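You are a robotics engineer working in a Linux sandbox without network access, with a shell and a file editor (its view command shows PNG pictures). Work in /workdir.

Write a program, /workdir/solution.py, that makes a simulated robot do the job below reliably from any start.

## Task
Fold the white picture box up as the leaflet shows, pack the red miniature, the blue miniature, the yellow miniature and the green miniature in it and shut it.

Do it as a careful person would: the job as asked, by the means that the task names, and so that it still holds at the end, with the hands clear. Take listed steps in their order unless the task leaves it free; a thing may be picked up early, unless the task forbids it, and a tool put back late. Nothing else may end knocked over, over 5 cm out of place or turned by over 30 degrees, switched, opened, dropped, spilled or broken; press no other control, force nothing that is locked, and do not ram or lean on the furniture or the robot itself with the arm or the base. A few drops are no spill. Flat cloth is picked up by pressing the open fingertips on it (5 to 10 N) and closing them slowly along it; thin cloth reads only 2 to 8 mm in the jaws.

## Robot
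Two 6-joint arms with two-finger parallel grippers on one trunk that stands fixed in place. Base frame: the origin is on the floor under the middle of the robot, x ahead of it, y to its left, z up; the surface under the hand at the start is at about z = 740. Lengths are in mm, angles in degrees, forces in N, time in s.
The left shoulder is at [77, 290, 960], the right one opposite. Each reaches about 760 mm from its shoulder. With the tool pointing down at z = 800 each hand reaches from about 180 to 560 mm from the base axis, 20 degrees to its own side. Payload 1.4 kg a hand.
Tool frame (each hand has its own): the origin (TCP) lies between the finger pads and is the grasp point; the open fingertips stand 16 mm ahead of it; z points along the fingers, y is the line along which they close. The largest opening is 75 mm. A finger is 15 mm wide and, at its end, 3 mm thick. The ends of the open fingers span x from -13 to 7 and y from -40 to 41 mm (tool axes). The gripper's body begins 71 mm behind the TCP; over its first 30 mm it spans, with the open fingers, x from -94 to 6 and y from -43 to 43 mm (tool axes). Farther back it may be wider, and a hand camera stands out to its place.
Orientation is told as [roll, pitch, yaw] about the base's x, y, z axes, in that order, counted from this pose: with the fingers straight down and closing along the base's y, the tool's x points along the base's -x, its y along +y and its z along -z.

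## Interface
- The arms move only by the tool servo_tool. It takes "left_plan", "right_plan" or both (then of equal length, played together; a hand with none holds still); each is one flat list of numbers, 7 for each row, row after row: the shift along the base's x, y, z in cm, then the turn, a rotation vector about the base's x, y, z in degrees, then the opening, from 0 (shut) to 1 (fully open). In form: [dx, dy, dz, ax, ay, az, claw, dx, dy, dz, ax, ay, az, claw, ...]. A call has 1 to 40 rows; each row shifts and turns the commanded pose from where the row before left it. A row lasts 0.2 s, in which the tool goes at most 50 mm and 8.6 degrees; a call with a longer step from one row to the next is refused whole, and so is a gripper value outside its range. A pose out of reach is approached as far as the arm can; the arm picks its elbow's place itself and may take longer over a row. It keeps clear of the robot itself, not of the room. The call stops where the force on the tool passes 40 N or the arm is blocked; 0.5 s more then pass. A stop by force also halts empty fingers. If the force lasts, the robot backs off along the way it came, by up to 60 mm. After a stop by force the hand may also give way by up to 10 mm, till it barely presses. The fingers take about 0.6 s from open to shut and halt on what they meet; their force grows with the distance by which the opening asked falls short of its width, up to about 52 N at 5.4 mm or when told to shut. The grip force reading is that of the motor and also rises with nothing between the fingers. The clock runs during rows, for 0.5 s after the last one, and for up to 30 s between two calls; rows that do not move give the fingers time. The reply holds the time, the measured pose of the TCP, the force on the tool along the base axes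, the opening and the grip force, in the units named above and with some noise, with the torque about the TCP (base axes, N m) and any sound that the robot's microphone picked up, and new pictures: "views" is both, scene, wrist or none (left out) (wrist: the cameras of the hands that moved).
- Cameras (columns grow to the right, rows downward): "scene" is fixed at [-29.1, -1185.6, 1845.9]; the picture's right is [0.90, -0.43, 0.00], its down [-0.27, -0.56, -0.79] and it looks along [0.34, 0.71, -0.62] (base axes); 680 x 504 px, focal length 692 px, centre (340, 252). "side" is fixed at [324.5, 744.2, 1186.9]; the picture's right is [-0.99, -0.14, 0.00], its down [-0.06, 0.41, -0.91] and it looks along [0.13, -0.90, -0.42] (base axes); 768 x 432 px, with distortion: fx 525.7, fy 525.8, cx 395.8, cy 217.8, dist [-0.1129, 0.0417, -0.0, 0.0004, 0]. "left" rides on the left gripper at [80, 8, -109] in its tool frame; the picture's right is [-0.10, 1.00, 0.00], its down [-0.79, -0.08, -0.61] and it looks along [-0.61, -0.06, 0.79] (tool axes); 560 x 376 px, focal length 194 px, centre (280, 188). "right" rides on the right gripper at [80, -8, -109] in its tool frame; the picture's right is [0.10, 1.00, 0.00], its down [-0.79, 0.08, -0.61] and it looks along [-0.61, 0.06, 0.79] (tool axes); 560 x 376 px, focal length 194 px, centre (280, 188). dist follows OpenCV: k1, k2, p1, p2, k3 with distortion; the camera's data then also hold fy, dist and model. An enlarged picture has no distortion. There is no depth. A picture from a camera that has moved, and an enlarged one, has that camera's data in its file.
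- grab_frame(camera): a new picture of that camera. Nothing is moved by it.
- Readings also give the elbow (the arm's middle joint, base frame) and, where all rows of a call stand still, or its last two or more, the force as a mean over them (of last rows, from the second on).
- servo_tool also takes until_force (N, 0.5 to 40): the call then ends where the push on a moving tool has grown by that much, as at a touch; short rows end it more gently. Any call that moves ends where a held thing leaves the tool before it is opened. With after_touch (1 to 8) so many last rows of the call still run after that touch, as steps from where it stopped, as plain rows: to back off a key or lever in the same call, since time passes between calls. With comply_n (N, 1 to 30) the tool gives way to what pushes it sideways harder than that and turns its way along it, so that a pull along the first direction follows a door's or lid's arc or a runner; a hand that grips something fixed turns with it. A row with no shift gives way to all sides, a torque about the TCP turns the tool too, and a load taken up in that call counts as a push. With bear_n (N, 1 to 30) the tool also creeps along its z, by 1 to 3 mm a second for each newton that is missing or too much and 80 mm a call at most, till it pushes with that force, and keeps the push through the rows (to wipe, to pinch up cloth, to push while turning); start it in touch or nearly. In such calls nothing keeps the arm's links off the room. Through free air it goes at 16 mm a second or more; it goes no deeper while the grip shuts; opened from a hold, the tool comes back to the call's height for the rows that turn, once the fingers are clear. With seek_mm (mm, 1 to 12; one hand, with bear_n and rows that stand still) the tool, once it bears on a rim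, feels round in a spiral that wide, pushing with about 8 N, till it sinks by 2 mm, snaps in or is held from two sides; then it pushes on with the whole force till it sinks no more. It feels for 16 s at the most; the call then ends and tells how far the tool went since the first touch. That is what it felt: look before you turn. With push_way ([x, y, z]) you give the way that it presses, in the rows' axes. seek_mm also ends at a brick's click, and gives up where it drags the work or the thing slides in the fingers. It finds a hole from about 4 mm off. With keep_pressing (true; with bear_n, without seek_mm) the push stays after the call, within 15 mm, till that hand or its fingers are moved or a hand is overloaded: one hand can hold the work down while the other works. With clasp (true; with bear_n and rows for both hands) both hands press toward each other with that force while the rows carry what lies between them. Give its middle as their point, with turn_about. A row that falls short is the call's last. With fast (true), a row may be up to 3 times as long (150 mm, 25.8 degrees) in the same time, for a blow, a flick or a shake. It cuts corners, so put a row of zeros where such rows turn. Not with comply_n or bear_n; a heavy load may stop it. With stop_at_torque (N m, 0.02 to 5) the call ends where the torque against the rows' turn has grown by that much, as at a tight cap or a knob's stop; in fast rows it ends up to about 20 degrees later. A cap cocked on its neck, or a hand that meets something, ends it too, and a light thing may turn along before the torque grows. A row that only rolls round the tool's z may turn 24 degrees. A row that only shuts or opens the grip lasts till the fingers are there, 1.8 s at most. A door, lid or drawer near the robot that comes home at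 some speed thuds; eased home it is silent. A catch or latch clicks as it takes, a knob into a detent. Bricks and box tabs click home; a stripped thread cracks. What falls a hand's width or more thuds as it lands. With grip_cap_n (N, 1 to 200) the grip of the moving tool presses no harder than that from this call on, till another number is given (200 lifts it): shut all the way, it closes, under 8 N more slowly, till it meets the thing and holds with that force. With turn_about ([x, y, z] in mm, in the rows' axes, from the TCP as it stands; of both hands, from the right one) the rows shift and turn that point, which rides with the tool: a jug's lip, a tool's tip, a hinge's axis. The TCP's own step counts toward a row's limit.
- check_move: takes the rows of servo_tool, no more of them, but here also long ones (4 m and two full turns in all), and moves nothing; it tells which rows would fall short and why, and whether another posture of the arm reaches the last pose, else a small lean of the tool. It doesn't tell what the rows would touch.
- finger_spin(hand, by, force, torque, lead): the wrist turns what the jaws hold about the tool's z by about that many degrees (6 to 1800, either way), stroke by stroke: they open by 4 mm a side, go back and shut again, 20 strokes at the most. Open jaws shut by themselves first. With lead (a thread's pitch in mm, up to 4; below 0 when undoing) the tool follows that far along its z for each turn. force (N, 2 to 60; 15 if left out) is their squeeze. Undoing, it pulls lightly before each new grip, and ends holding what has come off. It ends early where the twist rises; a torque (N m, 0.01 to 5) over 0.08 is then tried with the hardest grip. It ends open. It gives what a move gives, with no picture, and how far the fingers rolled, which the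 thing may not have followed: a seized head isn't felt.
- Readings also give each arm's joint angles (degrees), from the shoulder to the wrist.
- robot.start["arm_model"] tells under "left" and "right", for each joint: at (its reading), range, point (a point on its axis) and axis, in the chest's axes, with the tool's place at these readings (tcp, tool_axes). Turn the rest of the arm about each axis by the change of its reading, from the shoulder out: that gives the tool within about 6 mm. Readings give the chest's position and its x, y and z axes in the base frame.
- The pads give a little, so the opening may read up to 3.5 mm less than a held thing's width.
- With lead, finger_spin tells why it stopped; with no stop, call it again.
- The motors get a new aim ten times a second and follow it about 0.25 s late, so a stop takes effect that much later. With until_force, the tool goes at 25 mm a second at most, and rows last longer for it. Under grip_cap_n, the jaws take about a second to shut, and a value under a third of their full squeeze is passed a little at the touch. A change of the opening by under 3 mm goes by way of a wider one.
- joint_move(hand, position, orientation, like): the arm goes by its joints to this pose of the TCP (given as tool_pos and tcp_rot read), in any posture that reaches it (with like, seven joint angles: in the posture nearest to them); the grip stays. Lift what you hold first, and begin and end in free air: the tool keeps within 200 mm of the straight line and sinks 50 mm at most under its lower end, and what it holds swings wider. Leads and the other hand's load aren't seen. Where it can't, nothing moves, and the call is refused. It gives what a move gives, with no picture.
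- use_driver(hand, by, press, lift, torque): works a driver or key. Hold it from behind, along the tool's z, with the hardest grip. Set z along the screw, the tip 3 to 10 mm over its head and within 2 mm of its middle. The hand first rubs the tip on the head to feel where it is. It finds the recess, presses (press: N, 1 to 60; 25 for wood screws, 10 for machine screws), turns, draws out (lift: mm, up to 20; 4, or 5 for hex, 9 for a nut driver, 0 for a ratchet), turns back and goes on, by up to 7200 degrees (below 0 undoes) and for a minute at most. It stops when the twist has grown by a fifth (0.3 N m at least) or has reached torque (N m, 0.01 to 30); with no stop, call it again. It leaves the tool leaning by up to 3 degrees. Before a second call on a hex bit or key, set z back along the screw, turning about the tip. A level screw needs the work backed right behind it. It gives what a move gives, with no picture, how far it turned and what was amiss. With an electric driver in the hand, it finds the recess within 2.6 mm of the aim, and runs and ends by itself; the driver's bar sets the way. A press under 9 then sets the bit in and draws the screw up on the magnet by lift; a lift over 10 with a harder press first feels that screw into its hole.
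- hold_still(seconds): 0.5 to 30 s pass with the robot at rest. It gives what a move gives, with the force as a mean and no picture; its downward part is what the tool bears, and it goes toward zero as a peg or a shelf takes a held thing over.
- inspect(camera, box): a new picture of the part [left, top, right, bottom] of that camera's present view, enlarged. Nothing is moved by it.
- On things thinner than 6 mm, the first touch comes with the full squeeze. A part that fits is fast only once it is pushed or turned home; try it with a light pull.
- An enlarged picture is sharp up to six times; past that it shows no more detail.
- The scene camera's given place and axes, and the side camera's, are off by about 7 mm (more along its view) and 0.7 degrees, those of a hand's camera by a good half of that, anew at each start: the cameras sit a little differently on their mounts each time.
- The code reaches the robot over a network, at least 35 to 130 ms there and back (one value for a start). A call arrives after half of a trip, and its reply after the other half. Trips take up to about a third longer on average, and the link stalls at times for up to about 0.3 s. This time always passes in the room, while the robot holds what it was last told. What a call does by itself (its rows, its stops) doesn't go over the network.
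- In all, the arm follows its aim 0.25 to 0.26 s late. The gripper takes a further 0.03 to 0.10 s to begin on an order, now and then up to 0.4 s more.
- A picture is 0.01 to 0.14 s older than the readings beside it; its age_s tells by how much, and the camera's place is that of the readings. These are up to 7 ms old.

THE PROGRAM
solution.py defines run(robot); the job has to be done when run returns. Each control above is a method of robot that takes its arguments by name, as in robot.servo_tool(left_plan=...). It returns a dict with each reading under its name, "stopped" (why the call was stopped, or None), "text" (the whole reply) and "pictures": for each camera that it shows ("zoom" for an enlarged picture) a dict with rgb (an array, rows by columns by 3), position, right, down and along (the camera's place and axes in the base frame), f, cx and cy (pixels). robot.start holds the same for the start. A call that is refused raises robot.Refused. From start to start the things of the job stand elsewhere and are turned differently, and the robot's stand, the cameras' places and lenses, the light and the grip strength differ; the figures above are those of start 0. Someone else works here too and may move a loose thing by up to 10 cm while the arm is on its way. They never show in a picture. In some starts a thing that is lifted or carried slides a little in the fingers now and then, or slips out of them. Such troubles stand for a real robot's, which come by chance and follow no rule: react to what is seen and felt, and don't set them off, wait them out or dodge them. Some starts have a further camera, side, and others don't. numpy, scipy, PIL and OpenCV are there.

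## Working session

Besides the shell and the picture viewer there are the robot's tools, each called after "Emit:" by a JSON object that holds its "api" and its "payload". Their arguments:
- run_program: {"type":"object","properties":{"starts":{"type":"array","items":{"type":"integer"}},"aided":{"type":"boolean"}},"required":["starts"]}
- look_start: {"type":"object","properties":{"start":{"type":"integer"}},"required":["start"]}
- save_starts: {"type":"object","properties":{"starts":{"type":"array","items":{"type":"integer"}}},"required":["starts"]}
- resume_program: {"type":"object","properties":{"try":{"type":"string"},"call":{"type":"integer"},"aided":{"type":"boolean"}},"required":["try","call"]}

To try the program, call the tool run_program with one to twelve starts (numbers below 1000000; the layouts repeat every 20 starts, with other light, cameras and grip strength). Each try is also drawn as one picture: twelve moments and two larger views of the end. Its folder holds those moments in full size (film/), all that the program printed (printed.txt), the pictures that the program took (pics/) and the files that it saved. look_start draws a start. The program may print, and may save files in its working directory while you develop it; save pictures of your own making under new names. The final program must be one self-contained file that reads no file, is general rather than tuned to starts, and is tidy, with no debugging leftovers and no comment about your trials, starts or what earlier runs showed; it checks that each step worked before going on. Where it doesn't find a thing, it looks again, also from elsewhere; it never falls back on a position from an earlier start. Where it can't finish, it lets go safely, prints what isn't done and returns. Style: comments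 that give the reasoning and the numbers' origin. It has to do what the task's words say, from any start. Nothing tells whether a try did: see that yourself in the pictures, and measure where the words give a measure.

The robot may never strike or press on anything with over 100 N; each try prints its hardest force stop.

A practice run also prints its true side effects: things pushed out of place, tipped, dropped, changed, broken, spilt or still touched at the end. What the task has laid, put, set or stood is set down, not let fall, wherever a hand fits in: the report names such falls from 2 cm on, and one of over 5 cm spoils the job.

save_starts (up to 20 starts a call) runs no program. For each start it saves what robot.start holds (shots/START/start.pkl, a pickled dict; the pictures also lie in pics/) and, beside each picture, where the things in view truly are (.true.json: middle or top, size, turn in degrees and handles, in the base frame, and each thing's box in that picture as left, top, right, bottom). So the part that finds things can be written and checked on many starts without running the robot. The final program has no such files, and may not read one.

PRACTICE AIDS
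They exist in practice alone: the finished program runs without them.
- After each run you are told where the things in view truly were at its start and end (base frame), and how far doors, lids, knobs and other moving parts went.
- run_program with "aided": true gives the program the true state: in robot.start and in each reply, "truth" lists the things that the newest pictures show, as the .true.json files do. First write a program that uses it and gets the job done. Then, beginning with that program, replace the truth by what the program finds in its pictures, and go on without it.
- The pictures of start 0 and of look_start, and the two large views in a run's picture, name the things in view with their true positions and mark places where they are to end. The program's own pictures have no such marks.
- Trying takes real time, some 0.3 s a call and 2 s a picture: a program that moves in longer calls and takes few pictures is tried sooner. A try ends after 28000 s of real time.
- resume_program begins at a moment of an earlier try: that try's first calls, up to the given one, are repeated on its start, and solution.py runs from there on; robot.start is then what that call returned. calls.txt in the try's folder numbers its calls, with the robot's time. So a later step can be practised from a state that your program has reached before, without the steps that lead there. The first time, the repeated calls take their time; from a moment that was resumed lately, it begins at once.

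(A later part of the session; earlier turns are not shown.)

```bash
cd /workdir && ls && wc -l src/*.py
```

```text
dry.py
geo.py
last
lg
mk
mont.py
pics
runs
shots
solution.py
src
start0
  215 src/arm.py
  154 src/box.py
   60 src/dev.py
   31 src/e.py
   56 src/e_ear.py
   55 src/e_fold.py
  147 src/eye.py
   69 src/lib0.py
  787 total
```

```bash
cd /workdir && cat src/e.py && cat src/dev.py
```

```text
def run(robot):
    s=Lab(robot); s.calibrate(); L,Rt,g,W=s.L,s.R,s.g,s.W
    def ang(a,name):
        r=robot.inspect(camera=a.name,box=[100,20,460,260]); s.truth.update(tangs(r)); return tangs(r).get(name,0)
    def trial(arm,name,H,u,ell,yaw,pitch=0,press=26,bias=0,a=16,dwell=0):
        H,u=vec(*H,3),vec(*u,0); ax=np.cross(u,vec(0,0,1))
        R0=turn(0,0,yaw)@DOWN; sg=np.sign(R0[:,1]@u)
        Rl=lambda roll:s.B()@turn(ax*roll)@turn(u*pitch)@R0
        px=-6*np.sign((turn(u*pitch)@R0)[2,0]) if pitch else 0
        A=lambda op:vec(px,-sg*(op/2+1),16)
        P=(0,0,-press); G=lambda:g.reply[arm.name+'_grasp_force']
        op=a+ell+4; at=H-u*(a+1); r0=-np.degrees(2.8/op)
        arm.swing(W(*(at+(0,0,25))),Rl(r0),A(op),claw=op/75).go(grip_cap_n=200); s.look(arm,pt=A(op))
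        arm.to(W(*(at+(0,0,11))),point=A(op)).to(W(*at),Rl(r0),point=A(op),step=3).to(point=vec(px,sg*bias*op/2,16),push=P).go()
        o=[]
        for k in range(5):
            arm.wait(1,claw=(arm.opening()-(6.5 if k==0 else 3))/75).go()
            if G()>8.5: break
        op=arm.opening(); o.append('%.1f o%.1f g%.1f'%(ang(arm,name),op,G()))
        arm.to(R=Rl(r0+2),point=A(op),push=(0,0,-26),step=1).go(); o.append('%.1f g%.1f'%(ang(arm,name),G()))
        for roll in np.arange(r0+3,r0+11,1):
            arm.to(R=Rl(roll),point=A(op),push=(0,0,-26),step=1.1).go(); th=ang(arm,name); o.append('%.1f g%.1f'%(th,G()))
            if th<2.5 or th>14: break
            if dwell and th>6:
                g.reply=robot.hold_still(seconds=30); g.reply=robot.hold_still(seconds=30); o.append('held %.1f'%ang(arm,name)); break
        arm.wait(1,claw=(op+8)/75).go(); arm.to(step=3).to(W(*(at+(0,0,25))),point=A(op)).go()
        log(name,'pitch',pitch,'P',press,'bias',bias,'a',a,':',' | '.join(o),'free',ang(arm,name))
    Rt.swing(vec(300,-350,900),DOWN)
    S=(L,'side+',(91.5,50),(1,0),39,-90)
    trial(*S); trial(*S,bias=.7); trial(*S,bias=.7,press=32); trial(*S,pitch=-15); trial(*S,pitch=-30,bias=.5); trial(*S,bias=-.5); trial(*S,a=31,bias=.5);  trial(*S,dwell=1,bias=.5)
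    s.done()
import pickle,builtins
LOG=open('log.txt','w')
def log(*a): builtins.print(*a,file=LOG,flush=True)
def f1(v): return '('+' '.join('%.1f'%x for x in np.ravel(v))+')'
TN={'left side':'side+','right side':'side-','left front ear':'ear+','right front ear':'ear-','left back ear':'heel+','right back ear':'heel-','front wall':'front','wall top':'top','inner wall':'inner','back wall':'back','lid':'lid','left lid wing':'wing+','right lid wing':'wing-','lid flap':'flap'}
def tr(r): return {t['name'].replace('white picture box','').strip():t for t in r.get('truth',[])}
def tangs(r): return {TN[k]:v['now'] for k,v in tr(r).items() if 'now' in v and k in TN}
def angs(r):
    t=tr(r); a=tangs(r)
    return ' '.join('%s=%.0f'%(k,a[k]) for k in BLANK.names if abs(a.get(k,0))>.7)+(' box %s %s t%s'%(f1(t['']['centre']),(t['']['yaw']+360)%360-180,t['']['tilt']) if '' in t else '')
def save(n,rgb): cv2.imwrite(n+'.png',rgb[...,::-1])
def _note(self,arms):
    for l in self.reply['text'].split('\n'):
        if not l.startswith(('time','left_','right_','chest','left joints','right joints','stops so far')): log('  >>',l[:220])
Rig.note=_note
def draw(v,R,t,k=1):
    im=cv2.resize(v.rgb,None,fx=k,fy=k,interpolation=cv2.INTER_CUBIC)
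    keep,P,sl,miss,w=v.edges(R,t,1)
    for u,ww in zip(v.project(P),w): cv2.circle(im,tuple(int(x) for x in np.round((u+.5)*k-.5)),1,(255,0,0) if ww<.4 else (0,0,255),-1)
    return im
class Lab:
    """aided experiments: hinge angles from the truth, hand poses from pictures"""
    def __init__(s,robot):
        s.robot=robot; s.g=Rig(robot); s.L,s.R=s.g.left,s.g.right; s.T=Tracker(s.g); s.n=0; s.rec=[]
        t=tr(robot.start)['']; s.T.box[:]=*t['centre'][:2],740,(t['yaw']+360)%360-180
        s.truth={}
    def B(s): return turn(0,0,s.T.box[3])
    def W(s,*p): return s.T.box[:3]+s.B()@vec(*p)
    def local(s,P): return s.B().T@(P-s.T.box[:3])
    def look(s,*arms,widest=7,pt=None,tag=''):
        shots=[]
        for a in arms:
            r=s.robot.grab_frame(camera=a.name); s.truth.update(tangs(r))
            shots.append(s.T.take(a,r['pictures'][a.name]))
        s.T.expect(1,**s.truth); s.T.loosen(2,1)
        q=s.T.fit(shots,widest) if not DRY else (0,0)
        s.rec.append(dict(shots=[(v.rgb,v.free,v.eye,v.R,v.f,v.centre) for v,_,_ in shots],box=s.T.box.copy(),truth=dict(s.truth),tag=tag))
        for v,a,_ in shots:
            save('v%02d'%s.n,draw(v,*s.T.frames())); s.n+=1
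        a=arms[0]
        log('v%02d'%(s.n-1),tag,a.name[0],'fit %d/%d'%q,f1(s.T.box),'tip',f1(s.local(a.at(SHUT_TIP if pt is None else pt))),'op',a.opening(),'F',f1(s.B().T@s.g.reply[a.name+'_force']),'|',angs(r))
        return r
    def zoom(s,cam,P=None,w=70,tag=''):
        if cam in('left','right'): box=[190,90,430,250]
        else:
            u=View(CAMS[cam]).project(P); box=[int(u[0]-w),int(u[1]-w*.7),int(u[0]+w),int(u[1]+w*.7)]
        r=s.robot.inspect(camera=cam,box=box); s.truth.update(tangs(r)); save('v%02d'%s.n,r['pictures']['zoom']['rgb']); s.n+=1
        log('v%02d'%(s.n-1),tag,'zoom',cam,angs(r))
    def calibrate(s):
        CAMS.update(s.robot.start['pictures'])
        c=s.T.box[:3].copy(); pics={s.L:[],s.R:[]}
        for k,(dx,dy,z,tx,ty,yaw) in enumerate(((40,150,150,-20,0,-20),(90,130,110,-10,-20,-75),(60,130,100,-35,0,30))):
            for a,sg in((s.L,1),(s.R,-1)):
                a.swing(vec(max(c[0]+dx,340),np.clip(c[1]-60,-60,60)+sg*dy,740+z),turn(tx*sg,ty,0)@turn(0,0,yaw*sg)@DOWN,claw=1)
            s.g.go(); s.look(s.L,s.R,widest=14 if k==0 else 7)
            for a,sh in zip((s.L,s.R),s.rec[-1]['shots']): pics[a].append(dict(s.robot.start['pictures'][a.name],rgb=sh[0]))
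        for a in pics: s.T.see_fingers(a,pics[a])
    def done(s): pickle.dump(s.rec,open('rec.pkl','wb'))
CAMS={}
import os; DRY=os.getcwd().startswith('/tmp/dry')
```

```bash
cd /workdir && cat src/arm.py
```

```text
import numpy as np
import cv2
from scipy.spatial.transform import Rotation

DOWN = np.diag([-1.0, 1.0, -1.0])
JOINTS = [0, 1, 3, 4, 5, 6]
FRICTION = np.array([0.26, 0.68, 0.48, 0.47, 0.41, 0.35])
SAG = np.array([0.04, -0.40, 0.20, -0.08, -0.06, 0.09])
BACKLASH = np.array([0.15, 0.06, 0.04, 0.06, 0.05, 0.03])
STIFFNESS = np.array([80.0, 80.0, 80.0, 10.0, 10.0, 10.0])
FINGER_BALLS = [(0, 2, 10, 6), (-8, 4, -10, 12), (-13, 10, -42, 19), (-50, 8, -50, 19), (-13, 10, -78, 20),
                (-75, 10, -78, 20)]
HAND_BALLS = [(-45, 0, -85, 34), (-45, 0, -115, 34), (0, 0, -125, 12), (25, 0, -125, 12), (50, 0, -125, 12),
              (85, 0, -118, 22)]
SHUT_TIP = np.array([0.0, 0.0, 16.0])


def vec(*v):
    return np.array(v, float)


def turn(*degrees):
    return cv2.Rodrigues(np.radians(np.array(degrees, float).ravel()))[0]


def turn_of(R):
    return np.degrees(cv2.Rodrigues(R)[0].ravel())


def gap(a, b):
    return (np.linalg.norm(a[:, None, :3] - b[:, :3], axis=2) - a[:, 3:] - b[:, 3]).min()


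class Unreachable(Exception):
    pass


class Chain:
    def __init__(self, model, chest):
        self.at = np.array(model['at'])[JOINTS]
        self.points = np.array(model['point'])[JOINTS] + chest
        axes = np.array(model['axis'])[JOINTS]
        self.axes = axes / np.linalg.norm(axes, axis=1)[:, None]
        self.limits = np.array(model['range'])[JOINTS]
        self.tcp = np.array(model['tcp']) + chest
        self.tool = Rotation.from_matrix(np.array(model['tool_axes']).T).as_matrix()
        self.wrist = self.tool.T @ (self.points[4] - self.tcp)

    def frames(self, q):
        R, t = np.eye(3), np.zeros(3)
        axes, points = np.empty((6, 3)), np.empty((6, 3))
        for i in range(6):
            axes[i], points[i] = R @ self.axes[i], R @ self.points[i] + t
            R = R @ turn(self.axes[i] * (q[i] - self.at[i]))
            t = points[i] - R @ self.points[i]
        return R @ self.tcp + t, R @ self.tool, axes, points

    def pose(self, q):
        return self.frames(q)[:2]

    def solve(self, p, R, q):
        q = np.array(q, float)
        for _ in range(40):
            now, Rnow, axes, points = self.frames(q)
            miss = np.r_[p - now, np.radians(turn_of(R @ Rnow.T)) * 200]
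            if np.abs(miss).max() < 0.02:
                return q
            J = np.vstack([np.cross(axes, now - points).T, axes.T * 200])
            step = np.degrees(np.linalg.solve(J.T @ J + 25 * np.eye(6), J.T @ miss))
            q += step * min(1.0, 25 / np.abs(step).max())
        raise Unreachable('no posture for %s' % np.round(p))

    def inverse(self, p, R):
        wrist = p + R @ self.wrist
        away = wrist - self.points[0]
        home = self.tcp + self.tool @ self.wrist - self.points[0]
        bearing = np.degrees(np.arctan2(away[1], away[0]) - np.arctan2(home[1], home[0]))
        q = vec(self.at[0] + bearing * np.sign(self.axes[0][2]), 30, 70, 60, 90, 0)
        _, R0, axes, _ = self.frames(q)
        q[5] = np.clip(turn_of(R @ R0.T) @ axes[5], -118, 118)
        q = self.solve(p, R, q)
        q[5] = (q[5] + 180) % 360 - 180
        if self.room(q) < 2:
            raise Unreachable('joints %s' % np.round(q))
        return q

    def balls(self, q, opening):
        p, R, _, joints = self.frames(q)
        hand = [(x, side * (opening / 2 + y), z, r) for side in (1, -1) for x, y, z, r in FINGER_BALLS] + HAND_BALLS
        hand = np.array(hand, float)
        hand[:, :3] = hand[:, :3] @ R.T + p
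        arm = [[*joints[4], 47], [*joints[3], 55]]
        arm += [[*(joints[3] + (joints[2] - joints[3]) * s), 38] for s in np.linspace(0.2, 1, 6)]
        return np.vstack([hand, arm])

    def room(self, q):
        return min((q - self.limits[:, 0]).min(), (self.limits[:, 1] - q).min())


class Arm:
    def __init__(self, rig, name):
        self.rig, self.name = rig, name
        self.chain = Chain(rig.reply['arm_model'][name], np.array(rig.reply['chest position']))
        self.claw = min(1.0, rig.reply[name + '_opening'] / 75)
        self.error = lambda q: np.zeros(6)
        self.slip = np.zeros(6)
        self.resync()

    def reading(self):
        r = self.rig.reply
        R = Rotation.from_euler('xyz', r[self.name + '_tcp_rot'], degrees=True).as_matrix() @ DOWN
        return np.array(r[self.name + '_tool_pos']), R

    def joints(self):
        return self.chain.solve(*self.reading(), np.array(self.rig.reply[self.name + '_joint angles'])[JOINTS])

    def true(self, q):
        return q + self.error(q) - BACKLASH * self.slip

    def pose(self):
        return self.chain.pose(self.true(self.joints()))

    def goal(self):
        return self.chain.pose(self.true(self.q))

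    def resync(self):
        self.command = self.reading()
        self.q = self.joints()
        self.push = np.zeros(3)
        self.rows = []

    def at(self, point=SHUT_TIP):
        p, R = self.pose()
        return p + R @ point

    def opening(self):
        return self.rig.reply[self.name + '_opening']

    def add(self, p, R, point, push, claw):
        before = self.true(self.q)
        wanted = self.chain.solve(p, R, before)
        self.slip = np.clip(self.slip + (wanted - before) / 0.12, -1, 1)
        q = self.q + wanted - before
        q += wanted - self.true(q)
        _, _, axes, points = self.chain.frames(q)
        torque = np.cross(axes, p + R @ point - points) @ push / 1000
        aim = q + SAG + FRICTION * self.slip + np.degrees(torque / STIFFNESS)
        if self.chain.room(aim) < 0.5:
            raise Unreachable('%s joints %s' % (self.name, np.round(aim)))
        cp, cR = self.chain.pose(aim)
        shift, swing = cp - self.command[0], turn_of(cR @ self.command[1].T)
        n = int(max(np.linalg.norm(shift) / 48, np.linalg.norm(swing) / 8.4)) + 1
        self.rows += [[*(shift / 10 / n), *(swing / n), claw]] * n
        self.command, self.q, self.push, self.claw = (cp, cR), q, push, claw

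    def to(self, place=None, R=None, point=SHUT_TIP, push=(0, 0, 0), claw=None, step=30.0):
        p0, R0 = self.goal()
        start = p0 + R0 @ point
        place = start if place is None else np.asarray(place, float)
        R = R0 if R is None else R
        swing = turn_of(R @ R0.T)
        push0, push = self.push, np.asarray(push, float)
        n = int(max(np.linalg.norm(place - start) / step, np.linalg.norm(swing) / min(7.0, step),
                    np.linalg.norm(push - push0) / 4)) + 1
        for s in np.arange(1, n + 1) / n:
            Rs = turn(swing * s) @ R0
            self.add(start + (place - start) * s - Rs @ point, Rs, point, push0 + (push - push0) * s,
                     self.claw if claw is None else claw)
        return self

    def posture(self, place, R, point=SHUT_TIP):
        p = np.asarray(place, float) - R @ point
        return self.chain.inverse(p, R)

    def swing(self, place, R, point=SHUT_TIP, claw=None):
        q0, q1 = self.true(self.q), self.posture(place, R, point)
        reach = np.linalg.norm(np.asarray(place) - R @ point - self.goal()[0])
        n = int(max(np.abs(q1 - q0).max() / 5.0, reach / 35)) + 1
        for s in np.arange(1, n + 1) / n:
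            self.add(*self.chain.pose(q0 + (q1 - q0) * s), point, np.zeros(3), self.claw if claw is None else claw)
        return self

    def wait(self, rows, claw=None):
        self.claw = self.claw if claw is None else claw
        self.rows += [[0, 0, 0, 0, 0, 0, self.claw]] * rows
        return self

    def go(self, **options):
        return self.rig.go(**options)


class Rig:
    def __init__(self, robot):
        self.robot, self.reply = robot, robot.start
        self.left, self.right = Arm(self, 'left'), Arm(self, 'right')

    def go(self, **options):
        arms = [a for a in (self.left, self.right) if a.rows]
        n = max([len(a.rows) for a in arms], default=0)
        for a in arms:
            a.wait(n - len(a.rows))
        for first in range(0, n, 40):
            plans = {a.name + '_plan': [float(v) for row in a.rows[first:first + 40] for v in row] for a in arms}
            self.reply = self.robot.servo_tool(**plans, **options)
            self.note(arms)
            if self.reply['stopped']:
                for a in arms:
                    a.resync()
                return False
        for a in arms:
            a.rows = []
        return True

    def note(self, arms):
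        pass
```

```bash
cd /workdir && cat src/box.py && cat src/eye.py
```

```text
TABLE = 740.0
CARD = 2.8


def mirrored(half):
    return half + [(-x, y) for x, y in half[::-1]]


def flipped(outline, side):
    return [(side * x, y) for x, y in outline]


def blank_panels():
    panels = [('base', None, (0, 0), (0, 1), mirrored([(91.5, -96.5), (91.5, 96.5)])),
              ('front', 'base', (0, 96.5), (0, 1), mirrored([(92.5, 96.5), (92.5, 135.7)])),
              ('top', 'front', (0, 135.7), (0, 1), mirrored([(88.3, 135.7), (88.3, 142.6)])),
              ('inner', 'top', (0, 142.6), (0, 1),
               mirrored([(88.3, 142.6), (85.5, 179), (67.5, 179), (65.5, 182), (34.5, 182), (32.5, 179)])),
              ('back', 'base', (0, -96.5), (0, -1), mirrored([(91.5, -135.5), (91.5, -96.5)])),
              ('lid', 'back', (0, -135.5), (0, -1), mirrored([(87.5, -318.4), (87.5, -135.5)])),
              ('flap', 'lid', (0, -318.4), (0, -1), mirrored([(70.5, -351), (82, -318.4)]))]
    for side, mark in ((1, '+'), (-1, '-')):
        panels += [
            ('side' + mark, 'base', (side * 91.5, 0), (side, 0),
             flipped([(91.5, -93.5), (130.5, -93.5), (130.5, 93.5), (91.5, 93.5)], side)),
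            ('ear' + mark, 'side' + mark, (0, 93.5), (0, 1),
             flipped([(94.5, 93.5), (128.5, 93.5), (128.5, 123.5), (118.5, 143.5), (94.5, 143.5)], side)),
            ('heel' + mark, 'side' + mark, (0, -93.5), (0, -1),
             flipped([(94.5, -93.5), (128.5, -93.5), (128.5, -120), (118.5, -140), (94.5, -140)], side)),
            ('wing' + mark, 'lid', (side * 87.5, 0), (side, 0),
             flipped([(87.5, -142), (95, -144.2), (103, -150.8), (111, -161.5), (118, -176), (118, -302),
                      (87.5, -313)], side))]
    return panels


class Blank:
    def __init__(self):
        panels = blank_panels()
        self.names = [p[0] for p in panels]
        self.parent = [self.names.index(p[1]) if p[1] else -1 for p in panels]
        self.pivot = np.array([[*p[2], CARD / 2] for p in panels])
        self.axis = np.array([[p[3][1], -p[3][0], 0] for p in panels], float)
        self.outline = []
        for p in panels:
            o = np.array(p[4], float)
            self.outline.append(o if cv2.contourArea(o.astype(np.float32), True) > 0 else o[::-1])
        self.moves = np.eye(len(panels), dtype=bool)
        for i, parent in enumerate(self.parent):
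            if parent >= 0:
                self.moves[i] |= self.moves[parent]
        self.moves[:, 0] = False
        rims = [(i, o) for i, o in enumerate(self.outline)]
        rims += [(0, vec((x - 18, 87.7), (x - 18, 92.3), (x + 18, 92.3), (x + 18, 87.7))) for x in (-50, 50)]
        owner, spot, along = [], [], []
        for i, o in rims:
            for a, b in zip(o, np.roll(o, -1, 0)):
                n = max(1, round(np.linalg.norm(b - a) / 4))
                way = (b - a) / np.linalg.norm(b - a)
                for s in (np.arange(n) + 0.5) / n:
                    beyond = a + (b - a) * s + vec(way[1], -way[0]) * 1.2
                    if not any(self.covers(k, beyond[None])[0] for k in range(len(panels)) if k != i):
                        owner.append(i), spot.append(a + (b - a) * s), along.append([*way, 0])
        self.owner, self.spot, self.along = np.array(owner), np.array(spot), np.array(along)

    def covers(self, i, xy):
        a = self.outline[i]
        b = np.roll(a, -1, 0)
        x, y = xy[:, :1], xy[:, 1:2]
        crosses = (a[:, 1] > y) != (b[:, 1] > y)
        at = a[:, 0] + (y - a[:, 1]) * (b[:, 0] - a[:, 0]) / (b[:, 1] - a[:, 1] + 1e-9)
        return (crosses & (x < at)).sum(1) % 2 == 1

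    def frames(self, pose, angles):
        R, t = np.empty((len(self.names), 3, 3)), np.empty((len(self.names), 3))
        R[0], t[0] = turn(0, 0, pose[3]), pose[:3]
        for i in range(1, len(self.names)):
            k = self.parent[i]
            R[i] = R[k] @ turn(self.axis[i] * angles[i])
            t[i] = t[k] + (R[k] - R[i]) @ self.pivot[i]
        return R, t

    def rim(self, R, t, eye):
        local = np.einsum('kji,kj->ki', R, eye - t)
        height = np.where(local[:, 2] > CARD / 2, CARD, 0.0)
        o = self.owner
        points = np.einsum('nij,nj->ni', R[o], np.c_[self.spot, height[o]]) + t[o]
        along = np.einsum('nij,nj->ni', R[o], self.along) * np.where(height[o] > 0, 1, -1)[:, None]
        return points, along

    def hidden(self, R, t, eye, points, owner):
        out = np.zeros(len(points), bool)
        for i in range(len(self.names)):
            a, b = R[i].T @ (eye - t[i]), (points - t[i]) @ R[i]
            s = (CARD / 2 - a[2]) / (b[:, 2] - a[2] + 1e-9)
            some = (s > 0) & (s < 1) & (owner != i) & ~out
            out[some] = self.covers(i, a[:2] + (b[some, :2] - a[:2]) * s[some, None])
        return out


BLANK = Blank()


class View:
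    def __init__(self, picture):
        self.rgb = picture['rgb']
        self.eye = np.array(picture['position'], float)
        self.R = Rotation.from_matrix(np.c_[picture['right'], picture['down'], picture['along']]).as_matrix()
        self.f, self.centre = picture['f'], vec(picture['cx'] - 0.5, picture['cy'] - 0.5)
        self.red = cv2.GaussianBlur(self.rgb[..., 0].astype(np.float32), (0, 0), 0.7)
        self.free = np.ones(self.red.shape, np.uint8)

    def project(self, points):
        c = (np.asarray(points) - self.eye) @ self.R
        return c[..., :2] / np.maximum(c[..., 2:], 1e-3) * self.f + self.centre

    def sample(self, image, uv):
        uv = np.clip(uv, -10, 10000).astype(np.float32)
        return cv2.remap(image, uv[..., 0], uv[..., 1], cv2.INTER_LINEAR, borderMode=cv2.BORDER_REPLICATE)

    def shows(self, uv):
        h, w = self.free.shape
        ok = (uv > 2).all(1) & (uv[:, 0] < w - 3) & (uv[:, 1] < h - 3)
        ok[ok] = self.free[uv[ok, 1].astype(int), uv[ok, 0].astype(int)] > 0
        return ok

    def edges(self, R, t, sigma):
        points, along = BLANK.rim(R, t, self.eye)
        uv = self.project(points)
        keep = np.flatnonzero(self.shows(uv))
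        keep = keep[~BLANK.hidden(R, t, self.eye, points[keep], BLANK.owner[keep])]
        if not len(keep):
            return keep, np.zeros((0, 3)), np.zeros((0, 3)), np.zeros(0), np.zeros(0)
        points, uv = points[keep], uv[keep]
        run = self.project(points + along[keep]) - uv
        length = np.linalg.norm(run, axis=1)
        out = np.c_[-run[:, 1], run[:, 0]] / length[:, None]
        reach = int(2.5 * sigma + 3) * 2
        steps = np.arange(-reach - 4, reach + 5) / 2
        line = self.sample(self.red, uv[:, None] + out[:, None] * steps[:, None])
        drop = (line[:, 2:-6] - line[:, 6:-2])
        peak = (drop >= np.roll(drop, 1, 1)) & (drop > np.roll(drop, -1, 1))
        peak[:, [0, -1]] = False
        bend = np.minimum(np.roll(drop, 1, 1) + np.roll(drop, -1, 1) - 2 * drop, -1e-3)
        place = steps[4:-4] - np.clip((np.roll(drop, -1, 1) - np.roll(drop, 1, 1)) / (2 * bend), -.5, .5) / 2
        strength = np.clip((drop / (line[:, :-8] + 15) - 0.06) / 0.15, 0, 1) * peak
        weight = strength * np.exp(-0.5 * (place / sigma) ** 2)
        total = weight.sum(1)
        miss = (weight * place).sum(1) / (total + 1e-9)
        trust = total / (total + 0.3) * np.minimum(1, length * 2)
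        c = (points - self.eye) @ self.R
        slope = np.c_[out, -(out * c[:, :2]).sum(1) / c[:, 2]] * (self.f / c[:, 2:]) @ self.R.T
        return keep, points, slope, miss, trust


FINGER_APEX = vec(6.0, 39.0, 13.5)
LOCAL = vec(0.12, 0.2, 0.25, 0.25, 0.25, 0.2)


def hand_parts(opening):
    parts = []
    for side in (1, -1):
        y = opening / 2
        parts.append(vec((6, y, 16), (-6, y, 16), (6, y + 3, 16), (-6, y + 3, 16), (6, y + 9, -15), (-30, y + 9, -15),
                         (6, y, -15), (-30, y, -15)) * vec(1, side, 1))
        parts.append(vec((6, y + 9, -15), (-30, y + 9, -15), (6, y, -15), (-30, y, -15), (6, y + 30, -60),
                         (-95, y + 30, -62), (6, y, -62), (-95, y, -62)) * vec(1, side, 1))
    wide = max(45, opening / 2 + 32)
    parts.append(np.array([(x, y, z) for x in (8, -95) for y in (wide, -wide) for z in (-58, -100)], float))
    return parts


def tube(a, b, radius):
    return np.array([end + radius * d for end in (a, b) for d in np.vstack([np.eye(3), -np.eye(3)]) * 1.3])


class Tracker:
    def __init__(self, rig):
        self.rig = rig
        hand = [1.2, 1.2, 1.2, 2.5, 2.5, 2.5] + [0.3] * 12 + [*LOCAL] + [4.0] * 3 + [0.4] * 3
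        self.P = np.diag(vec(10, 10, 3, 3, *[0.2] * 15, *hand, *hand) ** 2)
        self.x = np.zeros(len(self.P))
        self.box, self.angles = self.x[:4], self.x[4:19]
        self.first, self.seen_at, self.mount = {}, {}, {}
        for k, arm in enumerate((rig.left, rig.right)):
            self.first[arm] = 19 + 30 * k
            self.seen_at[arm] = arm.q
            p, R = arm.reading()
            view = View(rig.reply['pictures'][arm.name])
            self.mount[arm] = R.T @ (view.eye - p), R.T @ view.R
            arm.error = lambda q, arm=arm: self.basis(arm, q) @ self.x[self.first[arm]:self.first[arm] + 24]

    def kinship(self, arm, q):
        return np.exp(-np.linalg.norm(q - self.seen_at[arm]) / 40)

    def basis(self, arm, q):
        a = np.radians(2 * q)
        return np.hstack([np.eye(6), np.diag(np.sin(a)), np.diag(np.cos(a)), np.eye(6) * self.kinship(arm, q)])

    def camera_in_tool(self, arm):
        off = self.x[self.first[arm] + 24:self.first[arm] + 30]
        return self.mount[arm][0] + off[:3], turn(off[3:]) @ self.mount[arm][1]

    def aim(self, view, arm, q):
        p, R, axes, points = arm.chain.frames(arm.true(q))
        eye, Rc = self.camera_in_tool(arm)
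        view.eye, view.R = p + R @ eye, R @ Rc
        moves = np.zeros((6, len(self.x)))
        k = self.first[arm]
        moves[:, k:k + 24] = np.vstack([np.radians(np.cross(axes, view.eye - points).T), axes.T]) @ self.basis(arm, q)
        moves[:3, k + 24:k + 27] = moves[3:, k + 27:k + 30] = R
        return moves

    def cover(self, view, arm):
        for other in self.first:
            p, R, _, joints = other.chain.frames(other.true(other.joints()))
            parts = [part @ R.T + p for part in hand_parts(other.opening())]
            if other is not arm:
                parts += [tube(p + R @ vec(-45, 0, -100), joints[4], 35), tube(joints[4], joints[3], 35),
                          tube(joints[3], joints[2], 35), tube(p + R @ vec(0, 0, -120), p + R @ vec(90, 0, -115), 20)]
            for part in parts:
                part = part[(part - view.eye) @ view.R[:, 2] > 5]
                if len(part) > 2:
                    uv = np.clip(view.project(part), -5000, 5000).astype(np.int32)
                    cv2.fillConvexPoly(view.free, cv2.convexHull(uv), 0)
        view.free = cv2.erode(view.free, np.ones((9, 9), np.uint8))

    def forget(self, index, sd, value=None):
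        self.P[index, :] = self.P[:, index] = 0
        self.P[index, index] = sd ** 2
        if value is not None:
            self.x[index] = value

    def expect(self, sd, **angles):
        for name, value in angles.items():
            self.forget(4 + BLANK.names.index(name), sd, value)

    def loosen(self, mm, degrees):
        self.P[[0, 1, 3], [0, 1, 3]] += vec(mm, mm, degrees) ** 2

    def frames(self):
        return BLANK.frames(self.box, self.angles)

    def take(self, arm, picture):
        q = arm.joints()
        local = np.arange(18, 24) + self.first[arm]
        keep = 0.9 * self.kinship(arm, q)
        self.x[local] *= keep
        self.P[local, :] *= keep
        self.P[:, local] *= keep
        self.P[local, local] += (1 - keep ** 2) * LOCAL ** 2
        self.seen_at[arm] = q
        view = View(picture)
        self.aim(view, arm, q)
        self.cover(view, arm)
        return view, arm, q

    def equations(self, shot, R, t, sigma):
        view = shot[0]
        camera = self.aim(*shot)
        keep, points, slope, miss, trust = view.edges(R, t, sigma)
        J = -np.c_[slope, np.radians(np.cross(points - view.eye, slope))] @ camera
        J[:, :3] = slope
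        J[:, 3] = np.radians(np.cross(points - t[0], slope)[:, 2])
        axes, pivots = np.einsum('kij,kj->ki', R, BLANK.axis), np.einsum('kij,kj->ki', R, BLANK.pivot) + t
        lever = np.cross(points[:, None] - pivots, slope[:, None])
        J[:, 4:19] = np.radians((lever * axes).sum(2)) * BLANK.moves[BLANK.owner[keep]]
        return J, miss, trust

    def fit(self, shots, widest):
        before, prior = self.x.copy(), np.linalg.inv(self.P)
        for sigma in [s for s in (14, 10, 7, 5, 3.5, 2.5, 1.7, 1.2, 0.8) if s <= widest for _ in range(2)]:
            R, t = self.frames()
            J, miss, trust = (np.concatenate(v) for v in zip(*[self.equations(s, R, t, sigma) for s in shots]))
            weighted = J.T * trust / (1.5 * sigma) ** 2
            H = weighted @ J + prior
            self.x += np.linalg.solve(H, weighted @ miss - prior @ (self.x - before))
        self.P = np.linalg.inv(H)
        return (trust > 0.4).sum(), len(trust)

    def see_fingers(self, arm, pictures):
        view = View(pictures[0])
        bright = np.max([p['rgb'][..., 1] for p in pictures], 0).astype(np.float32)
        k = self.first[arm] + 24
        for side in (1, -1):
            apex = FINGER_APEX * vec(1, side, 1)
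            view.eye, view.R = self.camera_in_tool(arm)
            guess = view.project(apex)
            left, top = guess.astype(int) - 22
            patch = cv2.resize(bright[top:top + 50, left:left + 45], None, fx=4, fy=4, interpolation=cv2.INTER_CUBIC)
            dark = patch < np.percentile(patch, (3, 60)).mean()
            _, labels, stats, _ = cv2.connectedComponentsWithStats(dark.astype(np.uint8))
            rows, columns = np.nonzero(labels == 1 + np.argmax(stats[1:, cv2.CC_STAT_AREA]))
            found = vec(columns[rows < rows.min() + 12].mean(), rows.min()) / 4 - 0.375 + (left, top)
            slope = np.array([view.project(apex + d) - guess for d in np.eye(3)]).T
            J = np.zeros((2, len(self.x)))
            J[:, k:k + 6] = -np.c_[slope, np.radians(np.cross(apex - view.eye, slope))]
            gain = self.P @ J.T @ np.linalg.inv(J @ self.P @ J.T + 0.3 ** 2 * np.eye(2))
            self.x += gain @ (found - guess)
            self.P -= gain @ J @ self.P
```

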